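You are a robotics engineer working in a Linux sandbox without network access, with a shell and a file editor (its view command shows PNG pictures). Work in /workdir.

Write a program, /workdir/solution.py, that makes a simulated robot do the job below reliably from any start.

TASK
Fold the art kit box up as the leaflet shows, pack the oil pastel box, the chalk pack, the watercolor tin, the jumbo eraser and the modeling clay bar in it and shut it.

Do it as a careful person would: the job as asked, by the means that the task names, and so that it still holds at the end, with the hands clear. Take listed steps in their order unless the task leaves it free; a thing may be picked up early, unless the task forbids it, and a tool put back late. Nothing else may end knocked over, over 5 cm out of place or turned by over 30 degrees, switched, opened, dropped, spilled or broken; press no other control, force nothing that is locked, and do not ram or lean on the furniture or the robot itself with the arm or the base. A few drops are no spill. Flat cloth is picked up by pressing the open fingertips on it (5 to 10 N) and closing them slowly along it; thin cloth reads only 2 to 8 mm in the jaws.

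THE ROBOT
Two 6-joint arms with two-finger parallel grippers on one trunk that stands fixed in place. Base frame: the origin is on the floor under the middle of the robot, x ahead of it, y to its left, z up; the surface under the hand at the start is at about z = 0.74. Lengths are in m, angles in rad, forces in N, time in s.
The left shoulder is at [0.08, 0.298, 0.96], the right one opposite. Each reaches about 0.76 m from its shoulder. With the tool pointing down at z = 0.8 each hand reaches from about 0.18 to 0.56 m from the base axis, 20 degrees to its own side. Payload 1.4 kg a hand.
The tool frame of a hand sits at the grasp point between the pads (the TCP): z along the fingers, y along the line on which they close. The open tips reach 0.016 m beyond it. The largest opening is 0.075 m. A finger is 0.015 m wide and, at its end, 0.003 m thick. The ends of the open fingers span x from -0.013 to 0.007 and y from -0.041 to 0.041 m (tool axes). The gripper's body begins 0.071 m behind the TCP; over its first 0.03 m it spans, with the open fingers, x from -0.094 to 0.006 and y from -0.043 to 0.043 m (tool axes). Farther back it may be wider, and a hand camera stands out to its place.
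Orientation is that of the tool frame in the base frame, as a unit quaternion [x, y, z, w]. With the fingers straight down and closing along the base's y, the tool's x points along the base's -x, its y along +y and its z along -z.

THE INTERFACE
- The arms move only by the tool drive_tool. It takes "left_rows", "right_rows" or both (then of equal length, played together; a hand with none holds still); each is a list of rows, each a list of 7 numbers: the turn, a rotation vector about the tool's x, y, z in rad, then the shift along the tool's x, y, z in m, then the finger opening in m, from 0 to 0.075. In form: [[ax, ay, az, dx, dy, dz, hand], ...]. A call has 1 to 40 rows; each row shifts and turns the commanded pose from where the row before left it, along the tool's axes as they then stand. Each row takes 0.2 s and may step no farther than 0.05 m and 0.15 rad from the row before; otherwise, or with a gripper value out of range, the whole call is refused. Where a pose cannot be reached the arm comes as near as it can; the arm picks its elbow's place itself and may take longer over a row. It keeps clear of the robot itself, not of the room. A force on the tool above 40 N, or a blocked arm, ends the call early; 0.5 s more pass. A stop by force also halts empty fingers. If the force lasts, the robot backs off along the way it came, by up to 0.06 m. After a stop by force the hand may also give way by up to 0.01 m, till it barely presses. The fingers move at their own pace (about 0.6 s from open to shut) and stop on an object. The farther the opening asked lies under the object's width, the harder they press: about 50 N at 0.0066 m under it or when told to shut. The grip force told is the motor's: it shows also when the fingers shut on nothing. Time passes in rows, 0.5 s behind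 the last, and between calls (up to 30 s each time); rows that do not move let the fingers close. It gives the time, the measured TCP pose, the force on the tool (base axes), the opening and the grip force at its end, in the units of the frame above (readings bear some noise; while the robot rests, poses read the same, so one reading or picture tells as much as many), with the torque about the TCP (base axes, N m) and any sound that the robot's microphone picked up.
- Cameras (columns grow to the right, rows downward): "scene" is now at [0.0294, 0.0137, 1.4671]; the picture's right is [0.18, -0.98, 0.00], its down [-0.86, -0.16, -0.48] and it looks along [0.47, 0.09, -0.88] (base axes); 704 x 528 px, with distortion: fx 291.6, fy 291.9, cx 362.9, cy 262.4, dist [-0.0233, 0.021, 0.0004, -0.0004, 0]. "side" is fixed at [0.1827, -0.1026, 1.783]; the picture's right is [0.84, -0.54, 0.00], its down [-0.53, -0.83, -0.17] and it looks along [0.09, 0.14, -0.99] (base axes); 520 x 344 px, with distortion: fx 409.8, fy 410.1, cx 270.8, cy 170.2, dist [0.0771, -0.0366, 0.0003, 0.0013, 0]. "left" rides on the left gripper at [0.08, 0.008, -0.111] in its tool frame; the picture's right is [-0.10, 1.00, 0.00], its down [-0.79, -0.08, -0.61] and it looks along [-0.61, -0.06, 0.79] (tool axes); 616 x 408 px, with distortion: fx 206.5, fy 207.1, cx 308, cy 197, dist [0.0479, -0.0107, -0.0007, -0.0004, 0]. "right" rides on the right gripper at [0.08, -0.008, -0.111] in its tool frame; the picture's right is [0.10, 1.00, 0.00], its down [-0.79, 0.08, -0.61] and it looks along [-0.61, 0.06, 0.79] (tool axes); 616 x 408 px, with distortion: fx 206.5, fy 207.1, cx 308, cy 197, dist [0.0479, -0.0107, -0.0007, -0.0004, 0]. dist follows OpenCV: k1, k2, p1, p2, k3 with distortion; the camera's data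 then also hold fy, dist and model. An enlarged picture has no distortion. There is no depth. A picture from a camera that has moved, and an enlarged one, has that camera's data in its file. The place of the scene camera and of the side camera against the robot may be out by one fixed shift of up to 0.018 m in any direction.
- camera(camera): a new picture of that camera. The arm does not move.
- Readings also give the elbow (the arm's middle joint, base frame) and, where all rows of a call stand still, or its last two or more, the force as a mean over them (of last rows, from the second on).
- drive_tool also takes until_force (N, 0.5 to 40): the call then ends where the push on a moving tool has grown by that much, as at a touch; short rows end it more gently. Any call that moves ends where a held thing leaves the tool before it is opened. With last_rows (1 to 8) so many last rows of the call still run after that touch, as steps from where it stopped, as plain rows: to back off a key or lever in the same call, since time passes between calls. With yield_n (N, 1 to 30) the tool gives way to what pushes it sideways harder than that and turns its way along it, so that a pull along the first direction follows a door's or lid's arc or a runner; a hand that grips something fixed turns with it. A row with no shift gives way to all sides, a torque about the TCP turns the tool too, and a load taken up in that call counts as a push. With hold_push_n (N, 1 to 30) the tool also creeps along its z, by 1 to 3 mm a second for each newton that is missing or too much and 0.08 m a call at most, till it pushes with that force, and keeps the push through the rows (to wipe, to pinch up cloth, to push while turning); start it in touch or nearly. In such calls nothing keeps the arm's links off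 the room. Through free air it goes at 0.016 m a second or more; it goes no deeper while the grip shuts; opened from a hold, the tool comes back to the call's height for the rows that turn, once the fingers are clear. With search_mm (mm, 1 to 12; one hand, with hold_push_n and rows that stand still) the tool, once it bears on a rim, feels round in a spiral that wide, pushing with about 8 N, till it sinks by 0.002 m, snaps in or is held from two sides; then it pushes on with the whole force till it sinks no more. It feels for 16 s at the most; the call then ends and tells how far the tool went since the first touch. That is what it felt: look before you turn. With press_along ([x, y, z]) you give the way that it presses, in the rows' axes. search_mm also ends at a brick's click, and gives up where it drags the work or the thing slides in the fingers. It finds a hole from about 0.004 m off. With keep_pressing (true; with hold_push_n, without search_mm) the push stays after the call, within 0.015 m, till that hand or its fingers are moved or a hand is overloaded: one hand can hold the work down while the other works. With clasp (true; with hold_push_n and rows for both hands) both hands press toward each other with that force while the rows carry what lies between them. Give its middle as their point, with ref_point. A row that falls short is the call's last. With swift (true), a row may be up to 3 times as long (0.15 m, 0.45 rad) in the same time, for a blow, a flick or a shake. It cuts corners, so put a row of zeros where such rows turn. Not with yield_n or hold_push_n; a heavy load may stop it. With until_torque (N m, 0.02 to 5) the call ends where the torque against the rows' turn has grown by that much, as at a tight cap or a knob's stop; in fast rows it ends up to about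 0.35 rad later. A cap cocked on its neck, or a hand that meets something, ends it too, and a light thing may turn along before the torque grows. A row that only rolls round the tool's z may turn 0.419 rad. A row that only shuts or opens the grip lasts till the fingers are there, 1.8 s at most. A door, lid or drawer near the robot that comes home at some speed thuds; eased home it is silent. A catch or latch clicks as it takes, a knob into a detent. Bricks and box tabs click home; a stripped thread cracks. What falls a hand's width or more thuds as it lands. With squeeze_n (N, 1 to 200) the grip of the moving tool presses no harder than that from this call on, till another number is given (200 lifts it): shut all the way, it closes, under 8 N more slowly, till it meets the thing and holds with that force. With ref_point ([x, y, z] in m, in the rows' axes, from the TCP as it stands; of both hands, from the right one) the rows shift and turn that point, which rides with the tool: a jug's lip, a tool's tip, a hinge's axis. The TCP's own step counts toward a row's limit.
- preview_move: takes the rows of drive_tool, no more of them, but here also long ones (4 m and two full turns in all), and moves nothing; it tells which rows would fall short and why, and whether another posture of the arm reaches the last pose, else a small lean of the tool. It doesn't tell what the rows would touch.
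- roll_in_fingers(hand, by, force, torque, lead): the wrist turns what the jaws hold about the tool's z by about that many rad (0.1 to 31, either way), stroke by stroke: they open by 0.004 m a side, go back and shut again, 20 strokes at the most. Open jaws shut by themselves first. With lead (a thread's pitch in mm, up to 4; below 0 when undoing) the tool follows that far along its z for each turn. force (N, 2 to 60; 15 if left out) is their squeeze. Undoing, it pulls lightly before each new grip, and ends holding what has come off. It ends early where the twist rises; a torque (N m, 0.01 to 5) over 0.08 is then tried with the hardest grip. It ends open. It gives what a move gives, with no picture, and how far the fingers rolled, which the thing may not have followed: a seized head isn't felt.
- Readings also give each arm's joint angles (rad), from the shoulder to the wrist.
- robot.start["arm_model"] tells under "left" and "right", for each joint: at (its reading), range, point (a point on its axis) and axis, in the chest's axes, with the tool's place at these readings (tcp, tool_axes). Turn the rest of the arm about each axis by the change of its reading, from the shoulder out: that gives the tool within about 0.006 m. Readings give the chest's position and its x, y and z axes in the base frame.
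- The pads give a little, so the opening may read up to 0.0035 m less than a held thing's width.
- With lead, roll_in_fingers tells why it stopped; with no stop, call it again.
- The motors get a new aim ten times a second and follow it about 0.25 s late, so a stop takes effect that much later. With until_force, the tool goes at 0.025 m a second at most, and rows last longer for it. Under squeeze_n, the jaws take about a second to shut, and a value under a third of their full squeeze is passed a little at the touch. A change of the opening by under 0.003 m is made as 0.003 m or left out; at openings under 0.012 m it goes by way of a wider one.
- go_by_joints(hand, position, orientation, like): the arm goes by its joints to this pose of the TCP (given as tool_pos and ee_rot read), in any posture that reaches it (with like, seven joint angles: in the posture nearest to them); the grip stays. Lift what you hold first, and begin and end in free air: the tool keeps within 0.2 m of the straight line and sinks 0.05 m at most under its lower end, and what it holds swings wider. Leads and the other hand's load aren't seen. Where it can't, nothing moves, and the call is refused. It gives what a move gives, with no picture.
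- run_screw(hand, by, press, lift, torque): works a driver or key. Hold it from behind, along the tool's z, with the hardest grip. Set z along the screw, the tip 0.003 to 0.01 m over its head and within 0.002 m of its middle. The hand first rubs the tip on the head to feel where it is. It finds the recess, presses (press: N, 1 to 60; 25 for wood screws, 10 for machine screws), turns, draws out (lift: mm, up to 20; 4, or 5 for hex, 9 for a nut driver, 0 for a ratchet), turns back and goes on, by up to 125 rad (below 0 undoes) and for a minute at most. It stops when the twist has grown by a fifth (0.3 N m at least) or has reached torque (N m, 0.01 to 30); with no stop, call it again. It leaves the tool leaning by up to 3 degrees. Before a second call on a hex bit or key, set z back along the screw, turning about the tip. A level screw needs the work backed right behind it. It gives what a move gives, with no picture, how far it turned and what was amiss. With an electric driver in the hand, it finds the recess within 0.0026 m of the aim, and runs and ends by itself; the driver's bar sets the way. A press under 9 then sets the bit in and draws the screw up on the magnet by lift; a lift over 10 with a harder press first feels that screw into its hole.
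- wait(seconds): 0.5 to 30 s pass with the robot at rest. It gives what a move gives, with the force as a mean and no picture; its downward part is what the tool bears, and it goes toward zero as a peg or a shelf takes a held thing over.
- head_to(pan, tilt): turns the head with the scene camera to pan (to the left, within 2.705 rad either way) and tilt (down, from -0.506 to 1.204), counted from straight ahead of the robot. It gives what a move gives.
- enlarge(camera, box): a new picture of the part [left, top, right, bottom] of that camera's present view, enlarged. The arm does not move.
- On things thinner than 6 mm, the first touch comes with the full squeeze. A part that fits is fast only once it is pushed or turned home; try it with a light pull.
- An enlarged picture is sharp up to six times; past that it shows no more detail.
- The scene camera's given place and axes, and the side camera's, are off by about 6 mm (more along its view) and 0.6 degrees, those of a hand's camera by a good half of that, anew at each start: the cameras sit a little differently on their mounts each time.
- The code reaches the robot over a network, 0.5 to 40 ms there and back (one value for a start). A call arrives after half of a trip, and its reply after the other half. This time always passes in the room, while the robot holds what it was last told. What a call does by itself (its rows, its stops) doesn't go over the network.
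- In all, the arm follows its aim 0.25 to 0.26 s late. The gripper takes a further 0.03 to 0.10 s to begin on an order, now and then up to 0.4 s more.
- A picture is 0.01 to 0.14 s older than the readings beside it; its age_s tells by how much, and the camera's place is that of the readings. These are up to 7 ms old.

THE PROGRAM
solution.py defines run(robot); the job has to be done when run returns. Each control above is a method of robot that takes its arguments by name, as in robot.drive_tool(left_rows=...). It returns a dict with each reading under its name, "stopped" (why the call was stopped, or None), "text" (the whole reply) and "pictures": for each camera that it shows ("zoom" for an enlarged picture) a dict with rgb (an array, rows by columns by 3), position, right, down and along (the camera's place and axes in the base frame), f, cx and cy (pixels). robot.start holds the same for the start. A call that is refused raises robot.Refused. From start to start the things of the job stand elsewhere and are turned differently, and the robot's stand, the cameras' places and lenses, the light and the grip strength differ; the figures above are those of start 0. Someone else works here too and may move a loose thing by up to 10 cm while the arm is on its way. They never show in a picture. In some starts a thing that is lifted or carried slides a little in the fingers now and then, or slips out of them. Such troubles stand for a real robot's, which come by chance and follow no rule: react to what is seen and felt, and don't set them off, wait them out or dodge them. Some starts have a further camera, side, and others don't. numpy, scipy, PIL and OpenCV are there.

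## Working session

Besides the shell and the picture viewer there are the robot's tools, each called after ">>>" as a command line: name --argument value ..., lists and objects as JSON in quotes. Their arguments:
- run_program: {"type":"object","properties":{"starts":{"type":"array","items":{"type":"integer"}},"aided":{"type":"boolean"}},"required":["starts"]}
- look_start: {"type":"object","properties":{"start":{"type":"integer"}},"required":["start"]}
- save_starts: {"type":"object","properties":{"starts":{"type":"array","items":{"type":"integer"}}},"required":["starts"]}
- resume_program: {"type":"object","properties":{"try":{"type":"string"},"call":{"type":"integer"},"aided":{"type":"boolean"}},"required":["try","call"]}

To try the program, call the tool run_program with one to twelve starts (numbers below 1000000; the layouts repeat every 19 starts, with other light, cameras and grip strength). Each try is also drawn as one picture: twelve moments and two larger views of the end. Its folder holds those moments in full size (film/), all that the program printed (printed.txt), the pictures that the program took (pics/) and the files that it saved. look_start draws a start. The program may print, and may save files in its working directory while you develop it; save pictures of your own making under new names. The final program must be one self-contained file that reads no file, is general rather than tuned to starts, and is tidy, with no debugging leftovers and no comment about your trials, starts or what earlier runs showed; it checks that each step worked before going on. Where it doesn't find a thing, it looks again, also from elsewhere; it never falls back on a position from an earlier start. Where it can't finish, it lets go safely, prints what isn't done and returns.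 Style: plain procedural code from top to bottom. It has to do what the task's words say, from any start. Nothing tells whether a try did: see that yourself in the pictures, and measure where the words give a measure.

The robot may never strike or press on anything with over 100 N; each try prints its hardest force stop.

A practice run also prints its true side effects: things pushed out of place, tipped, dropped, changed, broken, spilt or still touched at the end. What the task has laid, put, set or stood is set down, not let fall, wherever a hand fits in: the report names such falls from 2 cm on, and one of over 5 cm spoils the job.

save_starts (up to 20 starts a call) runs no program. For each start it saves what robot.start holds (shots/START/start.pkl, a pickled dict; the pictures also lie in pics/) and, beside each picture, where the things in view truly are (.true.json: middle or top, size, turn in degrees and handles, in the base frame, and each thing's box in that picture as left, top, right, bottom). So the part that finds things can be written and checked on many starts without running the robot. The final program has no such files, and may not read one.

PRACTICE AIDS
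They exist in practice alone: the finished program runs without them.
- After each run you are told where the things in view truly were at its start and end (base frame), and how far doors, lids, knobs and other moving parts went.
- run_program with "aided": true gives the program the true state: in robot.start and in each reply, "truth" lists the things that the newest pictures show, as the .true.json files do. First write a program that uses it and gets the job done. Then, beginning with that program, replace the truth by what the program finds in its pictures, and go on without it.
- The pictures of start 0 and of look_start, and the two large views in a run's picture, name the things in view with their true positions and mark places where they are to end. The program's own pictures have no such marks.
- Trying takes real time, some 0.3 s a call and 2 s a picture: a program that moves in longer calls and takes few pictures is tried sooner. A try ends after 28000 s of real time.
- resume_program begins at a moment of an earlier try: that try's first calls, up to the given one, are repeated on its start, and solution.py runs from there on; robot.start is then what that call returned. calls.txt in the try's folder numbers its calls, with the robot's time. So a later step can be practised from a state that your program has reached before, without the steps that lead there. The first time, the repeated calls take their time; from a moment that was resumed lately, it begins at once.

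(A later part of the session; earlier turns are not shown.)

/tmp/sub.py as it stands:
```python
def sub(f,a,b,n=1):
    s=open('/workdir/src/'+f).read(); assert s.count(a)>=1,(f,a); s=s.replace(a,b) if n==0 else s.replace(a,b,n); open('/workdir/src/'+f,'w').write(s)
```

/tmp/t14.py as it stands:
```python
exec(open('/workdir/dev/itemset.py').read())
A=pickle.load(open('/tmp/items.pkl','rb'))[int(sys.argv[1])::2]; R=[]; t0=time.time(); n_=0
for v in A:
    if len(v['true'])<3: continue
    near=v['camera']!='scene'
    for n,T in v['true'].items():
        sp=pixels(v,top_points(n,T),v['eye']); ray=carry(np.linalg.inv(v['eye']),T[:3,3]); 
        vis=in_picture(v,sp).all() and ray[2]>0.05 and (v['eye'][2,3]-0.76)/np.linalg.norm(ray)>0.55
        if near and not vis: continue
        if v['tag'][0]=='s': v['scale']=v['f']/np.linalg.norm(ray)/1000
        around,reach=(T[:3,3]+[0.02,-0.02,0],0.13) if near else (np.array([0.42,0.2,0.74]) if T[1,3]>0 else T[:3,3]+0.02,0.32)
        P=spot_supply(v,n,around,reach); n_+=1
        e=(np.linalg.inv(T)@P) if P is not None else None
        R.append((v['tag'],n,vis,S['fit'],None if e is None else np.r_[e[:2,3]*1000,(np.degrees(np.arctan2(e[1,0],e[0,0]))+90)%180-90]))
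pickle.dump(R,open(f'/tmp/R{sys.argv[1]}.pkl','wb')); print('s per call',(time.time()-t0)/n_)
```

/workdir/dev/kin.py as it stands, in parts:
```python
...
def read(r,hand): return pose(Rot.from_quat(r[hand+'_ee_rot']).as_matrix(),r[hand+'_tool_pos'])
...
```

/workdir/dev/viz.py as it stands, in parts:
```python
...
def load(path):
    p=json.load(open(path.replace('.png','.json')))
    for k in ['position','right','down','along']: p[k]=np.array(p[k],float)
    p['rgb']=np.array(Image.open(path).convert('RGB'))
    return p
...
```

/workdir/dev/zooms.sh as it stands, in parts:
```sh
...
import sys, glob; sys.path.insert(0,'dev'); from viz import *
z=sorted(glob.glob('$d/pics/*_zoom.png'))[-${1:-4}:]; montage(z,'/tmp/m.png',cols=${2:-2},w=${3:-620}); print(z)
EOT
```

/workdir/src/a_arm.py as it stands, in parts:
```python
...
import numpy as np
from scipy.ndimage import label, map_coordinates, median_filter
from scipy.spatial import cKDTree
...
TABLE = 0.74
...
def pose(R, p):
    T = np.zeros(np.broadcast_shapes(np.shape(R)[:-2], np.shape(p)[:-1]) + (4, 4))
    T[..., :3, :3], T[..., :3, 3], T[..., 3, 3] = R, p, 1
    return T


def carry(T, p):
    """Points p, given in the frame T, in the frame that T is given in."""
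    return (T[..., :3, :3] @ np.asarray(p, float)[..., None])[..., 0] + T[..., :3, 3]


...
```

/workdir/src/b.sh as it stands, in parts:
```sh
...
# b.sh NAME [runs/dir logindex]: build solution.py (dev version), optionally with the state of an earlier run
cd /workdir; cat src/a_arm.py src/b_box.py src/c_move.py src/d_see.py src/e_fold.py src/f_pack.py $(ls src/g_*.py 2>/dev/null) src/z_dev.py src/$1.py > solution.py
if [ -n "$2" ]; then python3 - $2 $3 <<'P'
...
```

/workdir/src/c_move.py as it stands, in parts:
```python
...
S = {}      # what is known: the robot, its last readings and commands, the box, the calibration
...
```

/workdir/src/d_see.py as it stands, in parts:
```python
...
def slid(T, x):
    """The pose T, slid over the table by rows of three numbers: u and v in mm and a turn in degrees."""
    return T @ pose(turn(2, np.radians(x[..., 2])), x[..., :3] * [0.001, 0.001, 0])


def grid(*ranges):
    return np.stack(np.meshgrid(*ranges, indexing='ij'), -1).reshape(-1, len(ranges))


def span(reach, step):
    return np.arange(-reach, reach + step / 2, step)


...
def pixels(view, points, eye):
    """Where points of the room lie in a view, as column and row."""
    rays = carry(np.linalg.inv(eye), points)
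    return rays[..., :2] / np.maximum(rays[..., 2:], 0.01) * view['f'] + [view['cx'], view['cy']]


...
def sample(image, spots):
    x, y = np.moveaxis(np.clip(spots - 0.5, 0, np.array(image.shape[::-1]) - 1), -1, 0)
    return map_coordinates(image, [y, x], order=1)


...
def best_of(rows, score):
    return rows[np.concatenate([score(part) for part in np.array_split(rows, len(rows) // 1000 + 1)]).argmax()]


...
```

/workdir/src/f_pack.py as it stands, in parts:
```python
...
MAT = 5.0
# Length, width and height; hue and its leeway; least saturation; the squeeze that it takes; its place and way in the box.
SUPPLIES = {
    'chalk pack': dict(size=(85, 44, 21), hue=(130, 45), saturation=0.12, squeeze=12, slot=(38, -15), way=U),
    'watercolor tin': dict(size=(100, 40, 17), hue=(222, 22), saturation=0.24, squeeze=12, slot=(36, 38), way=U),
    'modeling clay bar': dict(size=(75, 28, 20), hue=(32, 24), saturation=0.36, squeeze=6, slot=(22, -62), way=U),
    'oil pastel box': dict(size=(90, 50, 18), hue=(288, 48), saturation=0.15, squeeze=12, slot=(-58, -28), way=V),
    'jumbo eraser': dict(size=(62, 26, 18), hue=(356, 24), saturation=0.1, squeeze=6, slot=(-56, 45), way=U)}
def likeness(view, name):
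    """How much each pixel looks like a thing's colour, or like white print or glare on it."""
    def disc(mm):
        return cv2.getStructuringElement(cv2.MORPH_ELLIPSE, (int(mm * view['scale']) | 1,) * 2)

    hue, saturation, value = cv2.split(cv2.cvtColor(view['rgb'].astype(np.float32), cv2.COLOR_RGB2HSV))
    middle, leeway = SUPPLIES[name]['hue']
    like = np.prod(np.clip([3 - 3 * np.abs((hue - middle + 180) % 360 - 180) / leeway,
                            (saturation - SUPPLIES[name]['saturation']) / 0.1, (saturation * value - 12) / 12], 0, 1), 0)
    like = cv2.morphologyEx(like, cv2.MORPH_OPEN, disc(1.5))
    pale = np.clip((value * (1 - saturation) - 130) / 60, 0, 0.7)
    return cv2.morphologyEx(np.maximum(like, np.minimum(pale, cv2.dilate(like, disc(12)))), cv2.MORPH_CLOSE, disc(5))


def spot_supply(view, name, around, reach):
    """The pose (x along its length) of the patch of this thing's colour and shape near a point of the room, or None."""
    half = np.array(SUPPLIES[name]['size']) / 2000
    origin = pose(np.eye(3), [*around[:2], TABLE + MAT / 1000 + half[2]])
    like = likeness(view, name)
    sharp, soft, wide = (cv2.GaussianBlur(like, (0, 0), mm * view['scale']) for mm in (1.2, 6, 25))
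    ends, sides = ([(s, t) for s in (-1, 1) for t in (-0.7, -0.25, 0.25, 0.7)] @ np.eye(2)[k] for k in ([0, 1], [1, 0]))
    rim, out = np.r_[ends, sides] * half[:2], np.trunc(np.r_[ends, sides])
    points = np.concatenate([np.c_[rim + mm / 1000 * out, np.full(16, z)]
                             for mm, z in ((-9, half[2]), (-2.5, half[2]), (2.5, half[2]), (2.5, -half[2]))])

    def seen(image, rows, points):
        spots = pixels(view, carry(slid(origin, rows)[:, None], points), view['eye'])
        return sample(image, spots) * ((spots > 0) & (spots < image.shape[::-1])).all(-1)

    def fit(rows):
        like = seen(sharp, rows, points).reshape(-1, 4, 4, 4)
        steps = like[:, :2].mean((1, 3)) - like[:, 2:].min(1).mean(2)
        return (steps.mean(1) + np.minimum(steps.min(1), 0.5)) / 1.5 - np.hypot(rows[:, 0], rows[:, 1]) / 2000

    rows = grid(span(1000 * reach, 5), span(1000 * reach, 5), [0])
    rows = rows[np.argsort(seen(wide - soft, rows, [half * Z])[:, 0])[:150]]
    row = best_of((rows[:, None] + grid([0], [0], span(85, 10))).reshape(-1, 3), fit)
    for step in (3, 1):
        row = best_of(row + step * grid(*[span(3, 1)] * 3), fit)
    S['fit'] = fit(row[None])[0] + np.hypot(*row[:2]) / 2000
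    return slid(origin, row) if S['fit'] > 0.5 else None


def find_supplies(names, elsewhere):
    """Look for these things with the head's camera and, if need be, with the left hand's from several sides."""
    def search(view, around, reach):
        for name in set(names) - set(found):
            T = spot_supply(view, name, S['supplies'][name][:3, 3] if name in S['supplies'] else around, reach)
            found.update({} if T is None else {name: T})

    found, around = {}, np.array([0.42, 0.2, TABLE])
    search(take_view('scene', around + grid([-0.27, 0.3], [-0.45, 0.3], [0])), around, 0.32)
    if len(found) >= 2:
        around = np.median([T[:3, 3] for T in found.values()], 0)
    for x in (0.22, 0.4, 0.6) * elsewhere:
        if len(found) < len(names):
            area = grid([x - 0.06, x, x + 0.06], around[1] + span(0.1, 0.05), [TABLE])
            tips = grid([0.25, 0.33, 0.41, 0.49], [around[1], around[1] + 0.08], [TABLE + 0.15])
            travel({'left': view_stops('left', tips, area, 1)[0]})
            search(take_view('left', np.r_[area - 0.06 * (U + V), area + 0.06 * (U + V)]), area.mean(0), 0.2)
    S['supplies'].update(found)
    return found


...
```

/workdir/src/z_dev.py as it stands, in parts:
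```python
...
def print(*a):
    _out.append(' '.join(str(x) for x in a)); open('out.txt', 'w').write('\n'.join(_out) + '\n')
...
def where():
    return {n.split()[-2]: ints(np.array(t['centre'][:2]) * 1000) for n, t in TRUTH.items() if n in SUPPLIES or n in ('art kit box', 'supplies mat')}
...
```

```bash
cd /workdir; cat dev/viz.py | head -20; cat > /tmp/t16.py <<'E'
exec(open('/workdir/dev/itemset.py').read())
A={v['tag']:v for v in pickle.load(open('/tmp/items.pkl','rb'))}
R=pickle.load(open('/tmp/R0.pkl','rb'))+pickle.load(open('/tmp/R1.pkl','rb'))
mode=sys.argv[1]; ims=[]
def outline(v,n,P):
    l,w,h=np.array(SUPPLIES[n]['size'])/2000
    return pixels(v,carry(P,np.array([[-l,-w,h],[l,-w,h],[l,w,h],[-l,w,h]])),v['eye'])
sel=[]
for tag,n,vis,fit,e in R:
    good=e is not None and np.hypot(*e[:2])<(45 if tag[0]=='s' else 25)
    if mode=='false' and e is not None and not good: sel.append((tag,n,fit,e))
    if mode=='weak' and (good and (fit<0.7 or abs(e[2])>10) or e is None and vis): sel.append((tag,n,fit,e))
rng=np.random.default_rng(int(sys.argv[2])); sel=[sel[k] for k in rng.permutation(len(sel))[:30]]
for tag,n,fit,e in sel:
    v=A[tag]; P=v['true'][n] if e is None else slid(v['true'][n],e)
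    o=outline(v,n,P); c=o.mean(0); r=max(np.ptp(o,axis=0).max()*1.0,20)
    M=np.array([[100/r,0,100-c[0]*100/r],[0,100/r,100-c[1]*100/r]])
    im=cv2.warpAffine(v['rgb'],M,(200,200),flags=cv2.INTER_CUBIC)
    cv2.polylines(im,[(o@M[:,:2].T+M[:,2]).astype(np.int32)],True,(255,255,0),1)
    cv2.putText(im,f"{tag[-9:]} {n[:4]} {fit:.2f}",(2,12),0,0.45,(255,255,255),1); ims.append(im)
while len(ims)%6: ims.append(0*ims[0])
cv2.imwrite('/tmp/m.png',np.vstack([np.hstack(ims[i:i+6]) for i in range(0,len(ims),6)])[...,::-1])
E
python3 /tmp/t16.py false 0; cp /tmp/m.png /tmp/m1.png; python3 /tmp/t16.py weak 0
```

```text
import json, numpy as np, cv2, pickle, glob
from PIL import Image
def load(path):
    p=json.load(open(path.replace('.png','.json')))
    for k in ['position','right','down','along']: p[k]=np.array(p[k],float)
    p['rgb']=np.array(Image.open(path).convert('RGB'))
    return p
def project(p,P):
    d=np.asarray(P,float)-p['position']
    z=d@p['along']; x=d@p['right']/z; y=d@p['down']/z
    if 'dist' in p:
        k1,k2,p1,p2,k3=p['dist']; r2=x*x+y*y; s=1+k1*r2+k2*r2*r2+k3*r2**3
        x,y=x*s+2*p1*x*y+p2*(r2+2*x*x), y*s+p1*(r2+2*y*y)+2*p2*x*y
    return np.stack([p['cx']+p['f']*x,p['cy']+p.get('fy',p['f'])*y],-1)
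def montage(paths,out,cols=3,w=None,labels=None):
    ims=[Image.open(q).convert('RGB') if isinstance(q,str) else Image.fromarray(q) for q in paths]
    if w: ims=[im.resize((w,int(im.height*w/im.width)),Image.LANCZOS) for im in ims]
    W=max(i.width for i in ims); H=max(i.height for i in ims)
    M=Image.new('RGB',(W*cols,H*((len(ims)+cols-1)//cols)))
    from PIL import ImageDraw
```

View /tmp/m1.png

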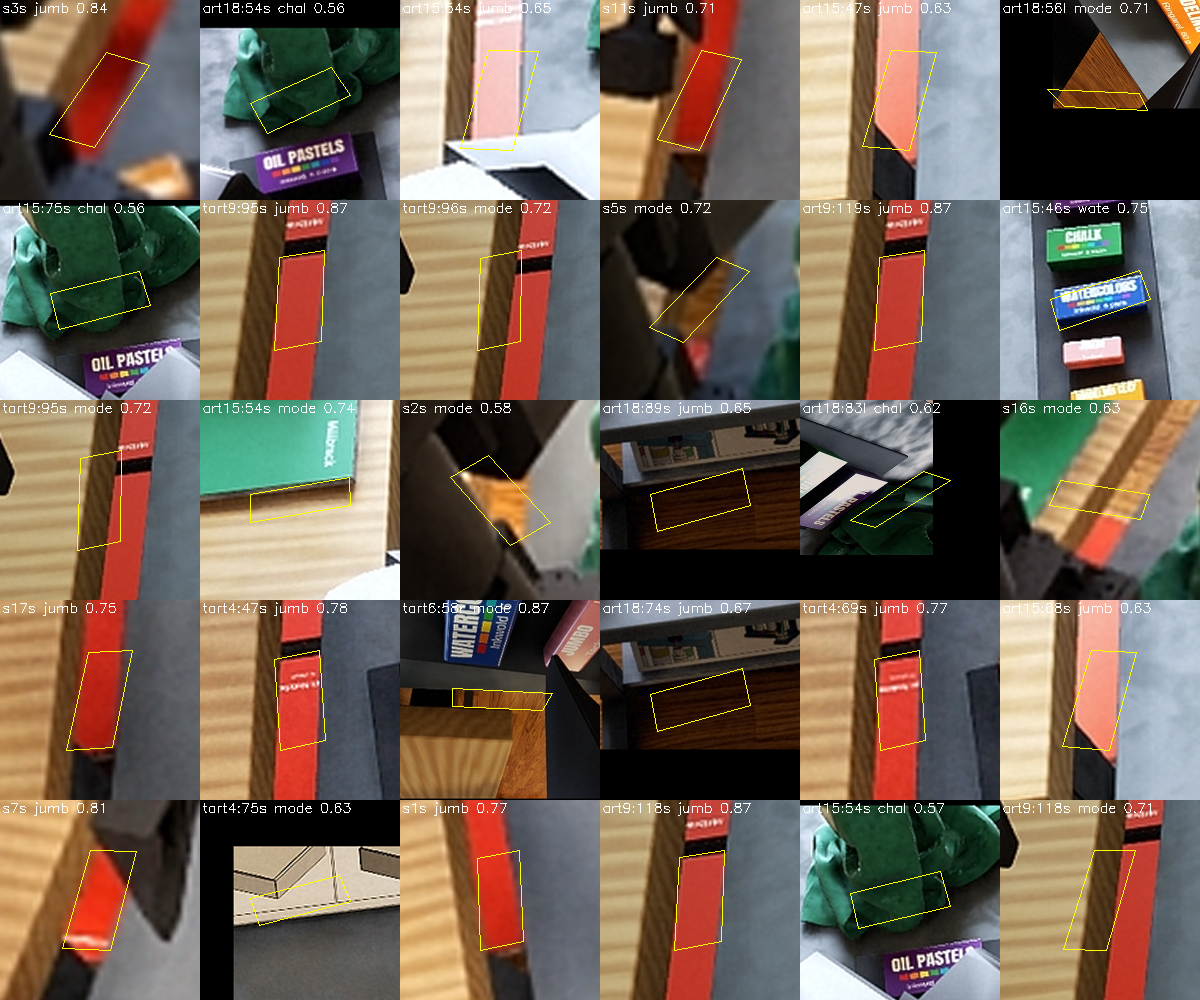

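View /tmp/m.png

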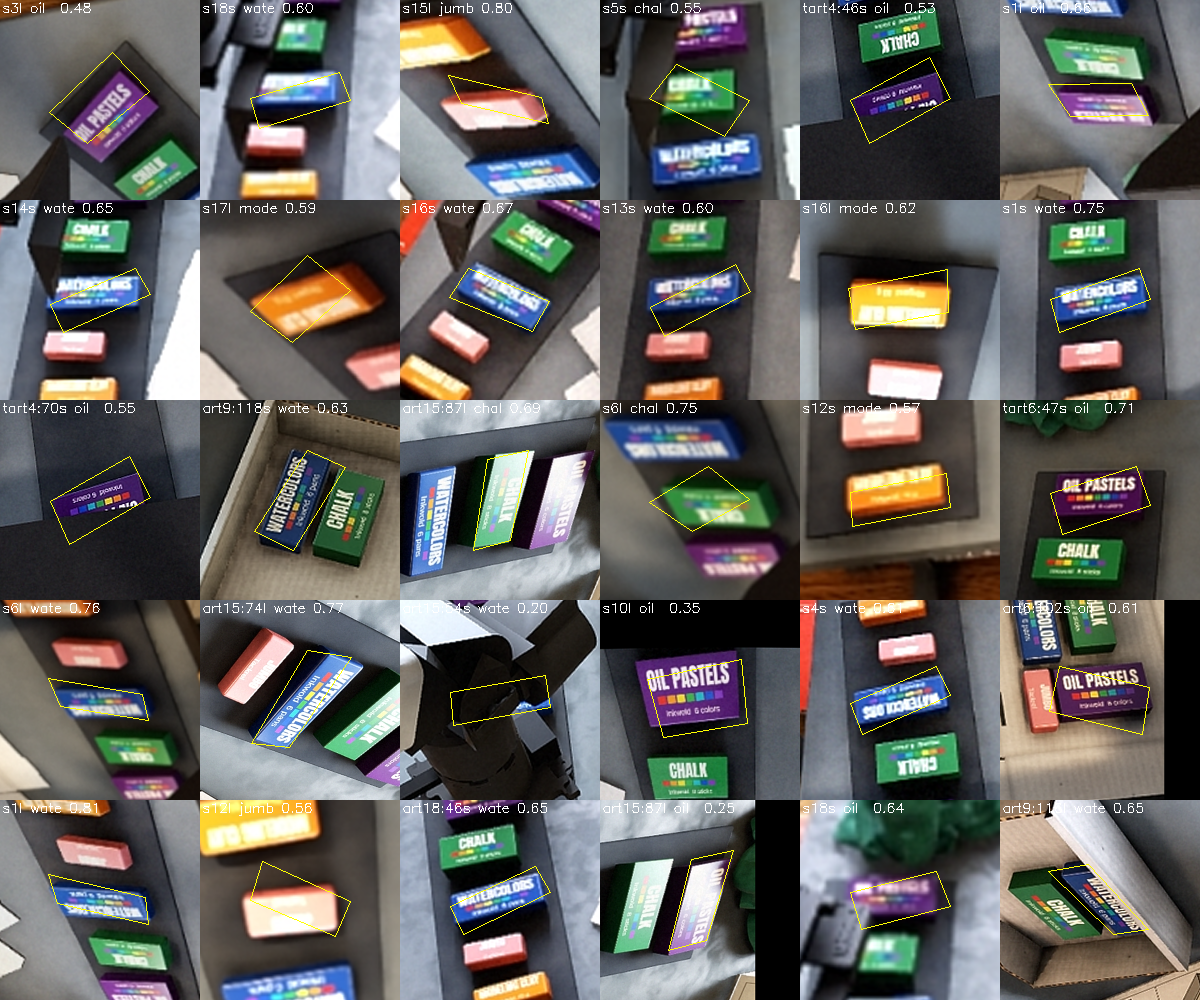

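```bash
cd /workdir; python3 - <<'E'
exec(open('/tmp/sub.py').read())
f='src/f_pack.py'
sub(f,"""    like = cv2.morphologyEx(like, cv2.MORPH_OPEN, disc(1.5))
    pale = np.clip((value * (1 - saturation) - 130) / 60, 0, 0.7)
    return cv2.morphologyEx(np.maximum(like, np.minimum(pale, cv2.dilate(like, disc(12)))), cv2.MORPH_CLOSE, disc(5))
""","""    like = cv2.morphologyEx(like, cv2.MORPH_OPEN, disc(1.5))
    pale = np.clip((value * (1 - saturation) - 150) / 60, 0, 0.7)
    return cv2.morphologyEx(np.maximum(like, np.minimum(pale, cv2.dilate(like, disc(12)))), cv2.MORPH_CLOSE, disc(15))
""")
sub(f,"""        return sample(image, spots) * ((spots > 0) & (spots < image.shape[::-1])).all(-1)
""","""        return np.where(((spots > 0) & (spots < image.shape[::-1])).all(-1), sample(image, spots), 0.4 * image.max())
""")
sub(f,"""    S['fit'] = fit(row[None])[0] + np.hypot(*row[:2]) / 2000
""","""    S['fit'] = fit(row[None])[0] + np.hypot(*row[:2]) / 2000
    rgb = view['rgb'].astype(np.float32); top = grid(span(0.8, 0.1), span(0.8, 0.2), [1]) * half
    lo, hi = (seen(im, row[None], top)[0] for im in (rgb.min(2), rgb.max(2)))
    ring = seen(np.ptp(rgb, axis=2), row[None], points * [1, 1, 1] + np.tile(np.c_[out * 0.003, np.zeros(16)], (4, 1))).reshape(4, 4, 4)[2:].min(0).mean(1)
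    S['features'] = np.array([np.percentile(1 - lo / hi, 70), np.percentile(lo, 92) - np.percentile(lo, 30), np.median(hi), ring.max()])
""")
E
sed -i "s/,S\['fit'\],None if/,np.r_[S['fit'],S['features']],None if/" /tmp/t14.py
cat > /tmp/t15.py <<'E'
import pickle,numpy as np
np.set_printoptions(suppress=True,linewidth=200)
R=pickle.load(open('/tmp/R0.pkl','rb'))+pickle.load(open('/tmp/R1.pkl','rb'))
def f(a): return ' '.join('/'.join(f'{x:.2f}' if i<2 else f'{x:.0f}' for x in c) for i,c in enumerate(a.T))
for n in sorted({r[1] for r in R}):
    r=[x for x in R if x[1]==n]
    good=[x for x in r if x[4] is not None and np.hypot(*x[4][:2])<(45 if x[0][0]=='s' else 25)]; false=[x for x in r if x[4] is not None and not any(x is g for g in good) and '15:46' not in x[0]]; miss=[x for x in r if x[4] is None and x[2]]
    print(n[:6],len(good),f(np.percentile([g[3] for g in good],[0,10,50,90,100],axis=0)),'err90',np.percentile(np.abs([g[4] for g in good if g[0][0]!='s']),90,axis=0).round(0),np.percentile(np.abs([g[4] for g in good if g[0][0]=='s']),90,axis=0).round(0))
    if false: print('   FALSE',len(false),f(np.percentile([g[3] for g in false],[0,10,50,90,100],axis=0)))
    print('   miss',[(x[0][-8:],round(float(x[3][0]),2)) for x in miss])
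E
sed -i 's/^for tag,n,vis,fit,e in R:/for tag,n,vis,(fit,*_),e in R:/' /tmp/t16.py
time (python3 /tmp/t14.py 0 & python3 /tmp/t14.py 1; wait); python3 /tmp/t15.py;  python3 /tmp/t16.py weak 0
```

```text
Traceback (most recent call last):
  File "<stdin>", line 3, in <module>
  File "<string>", line 2, in sub
FileNotFoundError: [Errno 2] No such file or directory: '/workdir/src/src/f_pack.py'
Traceback (most recent call last):
  File "/tmp/t14.py", line 14, in <module>
    R.append((v['tag'],n,vis,np.r_[S['fit'],S['features']],None if e is None else np.r_[e[:2,3]*1000,(np.degrees(np.arctan2(e[1,0],e[0,0]))+90)%180-90]))
                                            ~^^^^^^^^^^^^
Traceback (most recent call last):
KeyError: 'features'
  File "/tmp/t14.py", line 14, in <module>
    R.append((v['tag'],n,vis,np.r_[S['fit'],S['features']],None if e is None else np.r_[e[:2,3]*1000,(np.degrees(np.arctan2(e[1,0],e[0,0]))+90)%180-90]))
                                            ~^^^^^^^^^^^^
KeyError: 'features'

real	0m2.096s
user	0m2.355s
sys	0m1.711s
Traceback (most recent call last):
  File "/tmp/t15.py", line 8, in <module>
    print(n[:6],len(good),f(np.percentile([g[3] for g in good],[0,10,50,90,100],axis=0)),'err90',np.percentile(np.abs([g[4] for g in good if g[0][0]!='s']),90,axis=0).round(0),np.percentile(np.abs([g[4] for g in good if g[0][0]=='s']),90,axis=0).round(0))
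                          ~^^^^^^^^^^^^^^^^^^^^^^^^^^^^^^^^^^^^^^^^^^^^^^^^^^^^^^^^^^^^^
  File "/tmp/t15.py", line 4, in f
    def f(a): return ' '.join('/'.join(f'{x:.2f}' if i<2 else f'{x:.0f}' for x in c) for i,c in enumerate(a.T))
                     ~~~~~~~~^^^^^^^^^^^^^^^^^^^^^^^^^^^^^^^^^^^^^^^^^^^^^^^^^^^^^^^^^^^^^^^^^^^^^^^^^^^^^^^^^^
  File "/tmp/t15.py", line 4, in <genexpr>
    def f(a): return ' '.join('/'.join(f'{x:.2f}' if i<2 else f'{x:.0f}' for x in c) for i,c in enumerate(a.T))
                                                                                  ^
TypeError: 'numpy.float64' object is not iterable
Traceback (most recent call last):
  File "/tmp/t16.py", line 9, in <module>
    for tag,n,vis,(fit,*_),e in R:
                  ^^^^^^^^
TypeError: cannot unpack non-iterable numpy.float64 object
```

View /tmp/m.png

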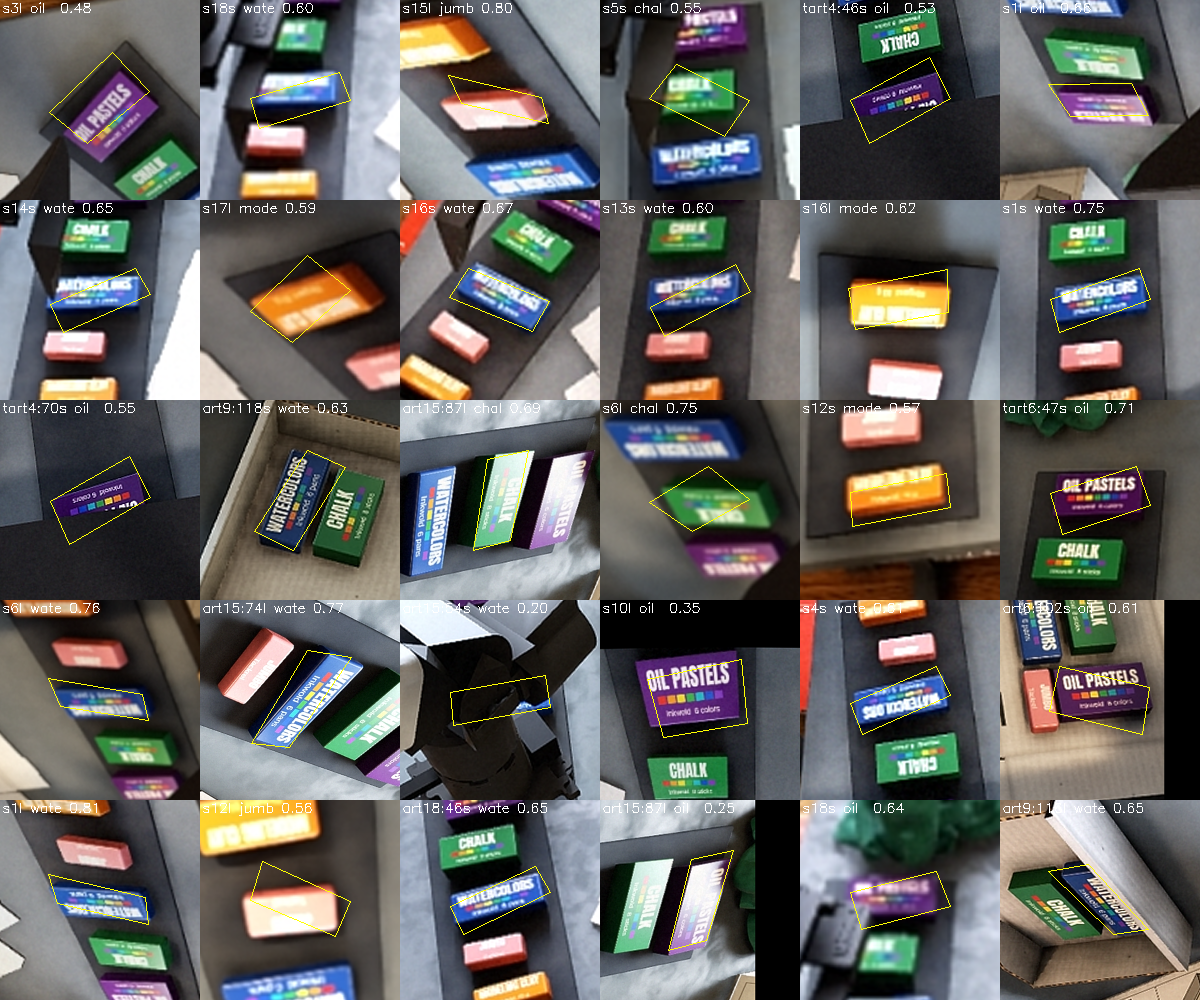

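```bash
cd /workdir; cat /tmp/sub.py; python3 - <<'E'
exec(open('/tmp/sub.py').read())
f='f_pack.py'
sub(f,"""    like = cv2.morphologyEx(like, cv2.MORPH_OPEN, disc(1.5))
    pale = np.clip((value * (1 - saturation) - 130) / 60, 0, 0.7)
    return cv2.morphologyEx(np.maximum(like, np.minimum(pale, cv2.dilate(like, disc(12)))), cv2.MORPH_CLOSE, disc(5))
""","""    like = cv2.morphologyEx(like, cv2.MORPH_OPEN, disc(1.5))
    pale = np.clip((value * (1 - saturation) - 150) / 60, 0, 0.7)
    return cv2.morphologyEx(np.maximum(like, np.minimum(pale, cv2.dilate(like, disc(12)))), cv2.MORPH_CLOSE, disc(15))
""")
sub(f,"""        return sample(image, spots) * ((spots > 0) & (spots < image.shape[::-1])).all(-1)
""","""        return np.where(((spots > 0) & (spots < image.shape[::-1])).all(-1), sample(image, spots), 0.4)
""")
sub(f,"""    S['fit'] = fit(row[None])[0] + np.hypot(*row[:2]) / 2000
""","""    S['fit'] = fit(row[None])[0] + np.hypot(*row[:2]) / 2000
    rgb = view['rgb'].astype(np.float32); top = grid(span(0.8, 0.1), span(0.8, 0.2), [1]) * half
    lo, hi = (seen(im, row[None], top)[0] for im in (rgb.min(2), rgb.max(2)))
    ring = seen(np.ptp(rgb, axis=2), row[None], points * [1, 1, 1] + np.tile(np.c_[out * 0.003, np.zeros(16)], (4, 1))).reshape(4, 4, 4)[2:].min(0).mean(1)
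    S['features'] = np.array([np.percentile(1 - lo / hi, 70), np.percentile(lo, 92) - np.percentile(lo, 30), np.median(hi), ring.max()])
""")
E
time (python3 /tmp/t14.py 0 & python3 /tmp/t14.py 1; wait); python3 /tmp/t15.py;  python3 /tmp/t16.py weak 0
```

```text
def sub(f,a,b,n=1):
    s=open('/workdir/src/'+f).read(); assert s.count(a)>=1,(f,a); s=s.replace(a,b) if n==0 else s.replace(a,b,n); open('/workdir/src/'+f,'w').write(s)
s per call 0.14385818562856534
s per call 0.19274027275859862
chalk  74 0.54/0.61/0.96/0.98/0.98 0.29/0.47/0.56/0.68/0.75 74/87/131/164/187 83/93/122/185/229 5/10/27/39/41 err90 [ 5.  4. 13.] [13. 18. 29.]
   FALSE 8 0.52/0.52/0.59/0.75/0.83 0.61/0.68/0.73/0.77/0.78 7/7/13/34/34 27/28/37/86/175 13/13/18/42/93
   miss [('s0s', 0.42), ('s7s', 0.5), ('s10s', 0.48), ('s11s', 0.48), ('s18s', 0.47), ('rt15:75s', 0.48), ('s13l', 0.21), ('rt15:54s', 0.48)]
jumbo  64 0.55/0.71/0.89/0.97/0.99 0.15/0.22/0.35/0.54/0.82 18/37/70/159/222 120/203/234/253/254 3/5/13/56/57 err90 [5. 7. 3.] [15. 28. 27.]
   FALSE 36 0.57/0.64/0.76/0.86/0.87 0.22/0.48/0.81/0.95/0.97 5/13/21/49/189 37/137/211/247/254 43/46/82/97/101
   miss []
modeli 73 0.50/0.67/0.94/0.99/0.99 nan/nan/nan/nan/nan 63/103/142/173/201 135/167/237/253/255 2/4/13/36/55 err90 [4. 4. 3.] [15. 20. 13.]
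   FALSE 28 0.50/0.55/0.71/0.80/0.82 0.26/0.26/0.58/0.88/0.94 10/33/59/137/156 45/78/117/197/201 5/31/45/74/113
   miss [('s12s', 0.48)]
oil pa 66 0.53/0.55/0.94/0.97/0.98 0.29/0.51/0.64/0.80/0.93 54/62/160/209/221 59/79/110/163/197 4/7/13/28/85 err90 [ 5.  9. 13.] [11. 22. 14.]
   miss [('s5s', 0.49), ('s12s', 0.48), ('rt15:72l', 0.46), ('s10l', 0.44), ('s17l', 0.3), ('rt15:51l', 0.41), ('rt15:87l', 0.29)]
waterc 100 0.54/0.72/0.91/0.96/0.97 0.30/0.43/0.55/0.66/0.83 94/130/158/185/218 90/113/165/221/242 4/8/20/36/48 err90 [5. 4. 3.] [13. 18. 16.]
   miss [('s3s', 0.39), ('rt15:75s', 0.18), ('rt15:88s', 0.23), ('rt15:54s', 0.22)]<string>:1496: RuntimeWarning: invalid value encountered in divide

real	0m53.091s
user	1m28.089s
sys	0m1.247s
```

View /tmp/m.png

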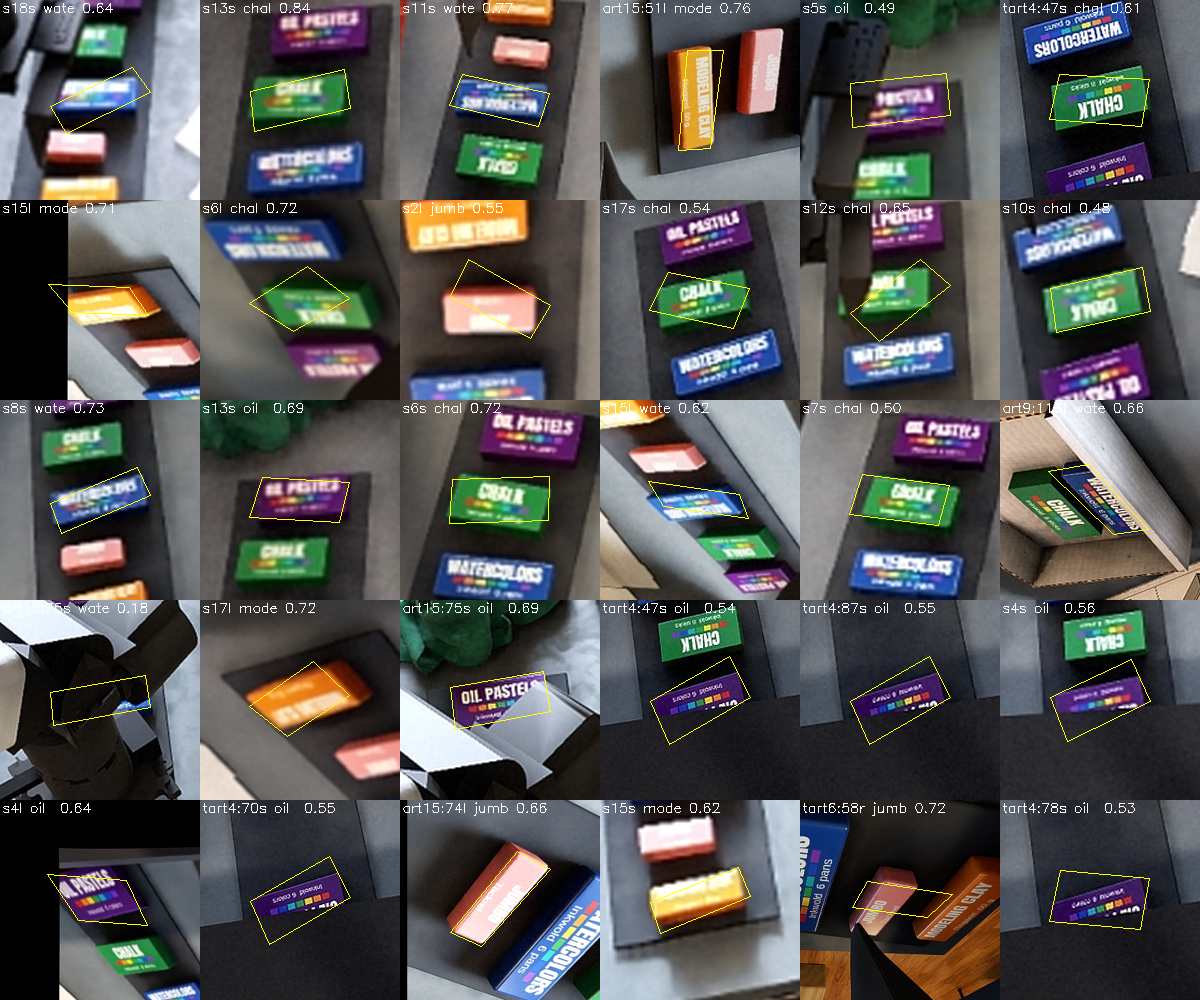

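```bash
cd /workdir; head -22 src/a_arm.py; python3 - <<'E'
exec(open('/tmp/sub.py').read())
s=open('/workdir/src/f_pack.py').read()
a=s.index('def spot_supply'); b=s.index('def find_supplies')
s=s[:a]+'''def spot_supply(view, name, around, reach):
    """The pose (x along its length) of this thing near a point of the room, or None: a patch of its colour
    and shape, with white print on it and nothing gaudy around it."""
    half = np.array(SUPPLIES[name]['size']) / 2000
    origin = pose(np.eye(3), [*around[:2], TABLE + MAT / 1000 + half[2]])
    like, white, gaudy = likeness(view, name), view['rgb'].min(2).astype(float), np.ptp(view['rgb'], axis=2).astype(float)
    sharp, soft, wide = (cv2.GaussianBlur(like, (0, 0), mm * view['scale']) for mm in (1.2, 8, 25))
    ends, sides = (grid([-1, 1], [-0.7, -0.25, 0.25, 0.7])[:, k] for k in ([0, 1], [1, 0]))

    def ring(mm, level):
        return np.c_[np.r_[ends, sides] * half[:2] + mm / 1000 * np.trunc(np.r_[ends, sides]), np.full(16, level * half[2])]

    def seen(image, rows, *points):
        spots = pixels(view, carry(slid(origin, rows)[:, None], np.concatenate(points)), view['eye'])
        return np.where(((spots > 0) & (spots < image.shape[::-1])).all(-1), sample(image, spots), 0.4)

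    def fit(rows):
        like = seen(sharp, rows, ring(-9, 1), ring(-2.5, 1), ring(2.5, 1), ring(2.5, -1)).reshape(-1, 4, 4, 4)
        steps = like[:, :2].mean((1, 3)) - like[:, 2:].min(1).mean(2)
        return (steps.mean(1) + np.minimum(steps.min(1), 0.5)) / 1.5

    places = span(1000 * reach, 5)
    rows = grid(places, places, [0])
    blobs = (seen(soft, rows, [half * Z]) - 0.8 * seen(wide, rows, [half * Z])).reshape(len(places), -1)
    rows = rows[np.argsort(-(blobs * (blobs == maximum_filter(blobs, 7))).ravel())[:7]]
    for steps in (grid(span(12, 6), span(12, 6), span(84, 12)), *[k * grid(*[span(2, 1)] * 3) for k in (3, 2, 1)]):
        rows = np.array([best_of(row + steps, fit) for row in rows])
    lettering = np.diff(np.percentile(seen(white, rows, grid(span(0.8, 0.1), span(0.8, 0.2), [1]) * half), [30, 92], 1), axis=0)[0]
    beside = seen(gaudy, rows, ring(5, 1), ring(5, -1)).reshape(-1, 2, 4, 4).min(1).mean(2).max(1)
    merits = fit(rows) - np.maximum(50 - lettering, 0) / 150 - np.maximum(beside - 45, 0) / 100 - np.hypot(*rows.T[:2]) / 2500
    k = merits.argmax()
    S['fit'] = merits[k]; S['features'] = np.array([fit(rows)[k], lettering[k], 0, beside[k]])
    return slid(origin, rows[k]) if merits[k] > 0.45 else None


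'''+s[b:]
s=s.replace("""    middle, leeway = SUPPLIES[name]['hue']
    like = np.prod(np.clip([3 - 3 * np.abs((hue - middle + 180) % 360 - 180) / leeway,
                            (saturation - SUPPLIES[name]['saturation']) / 0.1, (saturation * value - 12) / 12], 0, 1), 0)""",
"""    (middle, leeway), (least, most) = SUPPLIES[name]['hue'], SUPPLIES[name]['saturation']
    like = np.prod(np.clip([3 - 3 * np.abs((hue - middle + 180) % 360 - 180) / leeway, (saturation - least) / 0.1,
                            (most - saturation) / 0.1 + 1, (saturation * value - 12) / 12], 0, 1), 0)""")
import re
s=re.sub(r"saturation=(0\.\d+)",r"saturation=(\1, 1)",s).replace("saturation=(0.1, 1)","saturation=(0.1, 0.66)").replace("least saturation;","range of saturation;")
open('/workdir/src/f_pack.py','w').write(s)
sub('a_arm.py','map_coordinates','map_coordinates, maximum_filter')
E
time (python3 /tmp/t14.py 0 & python3 /tmp/t14.py 1; wait); python3 /tmp/t15.py;  python3 /tmp/t16.py weak 0;  cp /tmp/m.png /tmp/m1.png;  python3 /tmp/t16.py false 0
```

```text
import re
from contextlib import suppress

import cv2
import numpy as np
from scipy.ndimage import label, map_coordinates, median_filter
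from scipy.spatial import cKDTree
from scipy.spatial.distance import cdist
from scipy.spatial.transform import Rotation

# ---------------------------------------------------------------- the arms

HANDS = ('left', 'right')
OTHER = {'left': 'right', 'right': 'left'}
SIGN = {'left': np.array([-1, 1, 1, 1, -1, -1.]), 'right': np.ones(6)}
ROOT = {'left': np.array([0.06, 0.3, 0.96]), 'right': np.array([0.06, -0.3, 0.96])}
LOW = np.array([-2.583, -1.536, 0.035, -1.536, 0.035, -2.059])
HIGH = np.array([3.019, 2.059, 3.054, 1.536, 3.107, 2.059])
WRIST_TO_TCP = np.array([0.044, 0, 0.1663])
STIFFNESS = np.array([80, 80, 80, 10, 10.5, 10])            # of the joints' drives, N m / rad
FLEX = np.radians([0.05, 0.05, 0.06, 0.4, 0.4, 0.4])        # give beyond the encoders, rad / N m
SAG = np.radians([0, 0.1, 0.1, 0.5, 0, 0])                  # the same under the arm's own weight
s per call 0.1432481858788467
s per call 0.18395282003216276
chalk  60 0.45/0.47/0.61/0.87/0.97 0.47/0.49/0.63/0.88/0.98 70/90/128/155/180 0/0/0/0/0 5/15/28/37/47 err90 [11. 14. 40.] [15. 24. 46.]
   FALSE 1 0.62/0.62/0.62/0.62/0.62 0.77/0.77/0.77/0.77/0.77 35/35/35/35/35 0/0/0/0/0 13/13/13/13/13
   miss [('s0s', 0.41), ('s4s', 0.41), ('s9s', 0.4), ('s10s', 0.39), ('s11s', 0.38), ('s18s', 0.31), ('art4:46s', 0.38), ('art4:48s', 0.41), ('art6:49s', 0.43), ('art6:79s', 0.23), ('rt15:46s', 0.4), ('rt15:75s', 0.26), ('rt18:46s', 0.42), ('rt18:62s', 0.44), ('rt18:69s', 0.28), ('rt18:83l', 0.38), ('art9:96s', 0.44), ('s10l', 0.35), ('s11l', 0.36), ('s13l', 0.17), ('art4:47s', 0.37), ('rt6:102s', 0.42), ('rt15:47s', 0.42), ('rt15:54s', 0.24), ('rt18:47s', 0.44), ('rt18:54s', 0.29), ('rt18:68l', 0.39), ('rt18:77s', 0.45), ('rt18:84s', 0.26), ('art9:95s', 0.44)]
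jumbo  87 0.48/0.58/0.84/0.94/0.98 0.50/0.64/0.91/0.98/0.99 18/42/68/135/207 0/0/0/0/0 3/4/12/56/76 err90 [7. 6. 7.] [15. 23. 17.]
   FALSE 2 0.49/0.50/0.50/0.51/0.51 0.56/0.59/0.70/0.81/0.84 21/34/86/138/151 0/0/0/0/0 37/38/39/41/41
   miss [('s2s', 0.44), ('s3s', 0.31), ('rt15:75s', 0.29), ('rt15:88s', 0.32), ('s0l', 0.4), ('s2l', 0.42), ('s9l', 0.42), ('rt15:54s', 0.3)]
modeli 66 0.46/0.55/0.75/0.93/0.97 0.48/0.60/0.82/0.95/0.98 62/81/139/168/191 0/0/0/0/0 4/8/17/44/54 err90 [ 5.  5. 15.] [11. 22. 21.]
   FALSE 14 0.46/0.50/0.52/0.55/0.58 0.56/0.60/0.65/0.71/0.75 25/38/64/144/160 0/0/0/0/0 30/32/35/42/47
   miss [('s0s', 0.38), ('s2s', 0.39), ('s3s', 0.27), ('s8s', 0.34), ('s11s', 0.34), ('s12s', 0.43), ('rt18:66l', 0.36), ('rt18:69s', 0.44), ('s1l', 0.28), ('s2l', 0.29), ('s5l', 0.34), ('s6l', 0.27), ('s9l', 0.4), ('s16l', 0.41), ('rt15:51l', 0.45), ('rt15:67r', 0.43), ('rt18:51l', 0.39), ('rt18:81l', 0.39), ('rt9:112r', 0.36), ('rt9:121r', 0.34)]
oil pa 28 0.45/0.48/0.55/0.85/0.95 0.48/0.49/0.64/0.87/0.96 110/127/154/181/216 0/0/0/0/0 4/13/23/38/43 err90 [ 6. 11. 29.] [25. 22. 35.]
   miss [('s0s', 0.45), ('s1s', 0.42), ('s2s', 0.44), ('s4s', 0.09), ('s5s', 0.43), ('s7s', 0.37), ('s9s', 0.25), ('s10s', 0.29), ('s11s', 0.34), ('s12s', 0.39), ('s13s', 0.37), ('s14s', 0.41), ('s15s', 0.4), ('s16s', 0.43), ('s17s', 0.39), ('art4:46s', 0.09), ('art4:48s', 0.09), ('art4:69s', 0.11), ('art4:71s', 0.08), ('art4:78s', 0.1), ('art4:80s', 0.03), ('art4:87s', 0.11), ('art4:89s', 0.06), ('art6:47s', 0.4), ('rt15:46s', 0.44), ('rt15:68s', 0.38), ('rt15:72l', 0.28), ('rt15:88s', 0.35), ('rt18:46s', 0.35), ('art9:96s', 0.42), ('rt9:119s', 0.42), ('s3l', 0.43), ('s10l', 0.24), ('s17l', 0.25), ('art4:47s', 0.21), ('art4:70s', 0.13), ('art4:79s', 0.05), ('art4:88s', 0.04), ('art6:98s',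 0.25), ('rt6:111s', 0.27), ('rt15:47s', 0.39), ('rt15:51l', 0.23), ('rt15:83s', 0.38), ('rt15:87l', 0.38), ('art9:95s', 0.42), ('rt9:118s', 0.42)]
waterc 36 0.47/0.55/0.64/0.91/0.95 0.51/0.56/0.65/0.92/0.96 94/127/159/177/218 0/0/0/0/0 7/12/21/34/46 err90 [11.  3.  7.] [20. 16. 26.]
   miss [('s0s', 0.2), ('s1s', 0.18), ('s2s', 0.21), ('s3s', 0.37), ('s4s', 0.28), ('s5s', 0.19), ('s6s', 0.24), ('s7s', 0.19), ('s8s', 0.25), ('s9s', 0.36), ('s10s', 0.22), ('s11s', 0.21), ('s12s', 0.21), ('s13s', 0.23), ('s14s', 0.39), ('s15s', 0.24), ('s16s', 0.2), ('s17s', 0.18), ('s18s', 0.22), ('art4:46s', 0.14), ('art4:48s', 0.23), ('art4:69s', 0.3), ('art6:47s', 0.25), ('art6:49s', 0.21), ('art6:75s', 0.21), ('art6:77r', 0.27), ('art6:79s', 0.21), ('art6:86s', 0.2), ('rt6:101s', 0.2), ('rt15:46s', 0.38), ('rt15:53l', 0.27), ('rt15:68s', 0.36), ('rt15:72l', 0.33), ('rt15:75s', 0.08), ('rt15:88s', 0.11), ('rt18:46s', 0.41), ('rt18:53l', 0.38), ('rt18:62s', 0.38), ('rt18:69s', 0.36), ('rt18:83l', 0.4), ('art9:96s', 0.27), ('s0l', 0.23), ('s4l', 0.24), ('s6l', 0.31), ('s8l', 0.25), ('s9l', 0.22), ('s11l', 0.22), ('s17l', 0.24), ('art4:47s', 0.23), ('art6:48s', 0.22), ('art6:78s', 0.2), ('art6:83s', 0.21), ('art6:85r', 0.25), ('art6:87s', 0.2), ('art6:98s', 0.21), ('rt6:100r', 0.24), ('rt6:102s', 0.2), ('rt6:111s', 0.25), ('rt6:113r', 0.24), ('rt15:47s', 0.42), ('rt15:51l', 0.41), ('rt15:54s', 0.09), ('rt15:74l', 0.28), ('rt18:54s', 0.37), ('rt18:68l', 0.4), ('rt18:77s', 0.37), ('rt18:81l', 0.4), ('rt18:84s', 0.38), ('art9:95s', 0.28)]
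real	0m50.563s
user	1m25.166s
sys	0m1.154s
```

```bash
cd /workdir; python3 - <<'E'
exec(open('/tmp/sub.py').read())
f='f_pack.py'
sub(f,"""    sharp, soft, wide = (cv2.GaussianBlur(like, (0, 0), mm * view['scale']) for mm in (1.2, 8, 25))
""","""    sharp = cv2.GaussianBlur(like, (0, 0), 1.2 * view['scale'])
""")
sub(f,"""    blobs = (seen(soft, rows, [half * Z]) - 0.8 * seen(wide, rows, [half * Z])).reshape(len(places), -1)
""","""    plan = seen(sharp, rows, [half * Z]).reshape(len(places), -1)
    blobs = gaussian_filter(plan, 95 * half[0]) - 0.7 * gaussian_filter(plan, 190 * half[0])
""")
sub('a_arm.py','label,','gaussian_filter, label,')
E
sed -i "s/for x in miss\])/for x in miss][:12],len(miss))/" /tmp/t15.py
time (python3 /tmp/t14.py 0 & python3 /tmp/t14.py 1; wait); python3 /tmp/t15.py;  python3 /tmp/t16.py weak 0;  cp /tmp/m.png /tmp/m1.png;  python3 /tmp/t16.py false 0
```

```text
s per call 0.12637027589286245
s per call 0.15754320029925584
chalk  79 0.49/0.79/0.91/0.97/0.97 0.51/0.81/0.96/0.98/0.99 74/95/131/158/201 0/0/0/0/0 4/6/24/38/40 err90 [6. 5. 2.] [15. 18. 14.]
   FALSE 3 0.50/0.51/0.55/0.63/0.65 0.58/0.61/0.70/0.75/0.76 34/36/41/46/47 0/0/0/0/0 13/14/14/14/14
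   miss [('s18s', 0.31), ('rt15:75s', 0.23), ('rt18:69s', 0.32), ('s10l', 0.45), ('s13l', 0.15), ('rt15:54s', 0.23), ('rt18:54s', 0.32), ('rt18:84s', 0.29)] 8
jumbo  91 0.50/0.59/0.84/0.94/0.98 0.52/0.65/0.93/0.98/0.99 18/41/65/86/222 0/0/0/0/0 3/5/12/56/76 err90 [6. 6. 2.] [14. 22. 24.]
   FALSE 1 0.49/0.49/0.49/0.49/0.49 0.56/0.56/0.56/0.56/0.56 151/151/151/151/151 0/0/0/0/0 37/37/37/37/37
   miss [('s3s', 0.31), ('rt15:75s', 0.29), ('rt15:88s', 0.32), ('rt15:47s', 0.4), ('rt15:54s', 0.3)] 5
modeli 80 0.48/0.64/0.90/0.95/0.97 0.51/0.66/0.94/0.99/0.99 60/105/143/173/201 0/0/0/0/0 2/4/13/38/56 err90 [4. 4. 3.] [16. 18. 13.]
   FALSE 17 0.46/0.47/0.53/0.65/0.68 0.56/0.57/0.65/0.78/0.79 22/48/71/102/119 0/0/0/0/0 27/32/35/43/47
   miss [('s3s', 0.19), ('s8s', 0.42), ('s11s', 0.43), ('s12s', 0.05), ('rt15:54s', 0.33), ('rt15:67r', 0.43)] 6
oil pa 55 0.47/0.60/0.86/0.94/0.97 0.49/0.82/0.96/0.97/0.98 65/124/164/217/221 0/0/0/0/0 4/8/17/39/82 err90 [4. 4. 2.] [11. 22. 12.]
   miss [('s5s', 0.45), ('s12s', 0.41), ('art4:46s', 0.43), ('art4:48s', 0.44), ('art4:69s', 0.44), ('art4:71s', 0.43), ('art4:78s', 0.44), ('art4:80s', 0.43), ('art4:87s', 0.44), ('art4:89s', 0.43), ('rt15:72l', 0.26), ('s17l', 0.25)] 18
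waterc 100 0.53/0.69/0.89/0.94/0.96 0.53/0.73/0.92/0.96/0.97 102/130/158/186/218 0/0/0/0/0 3/7/19/37/47 err90 [5. 4. 4.] [13. 19. 19.]
   miss [('s3s', 0.37), ('rt15:75s', 0.11), ('rt15:88s', 0.14), ('rt15:54s', 0.11)] 4
real	0m43.857s
user	1m14.736s
sys	0m1.494s
```

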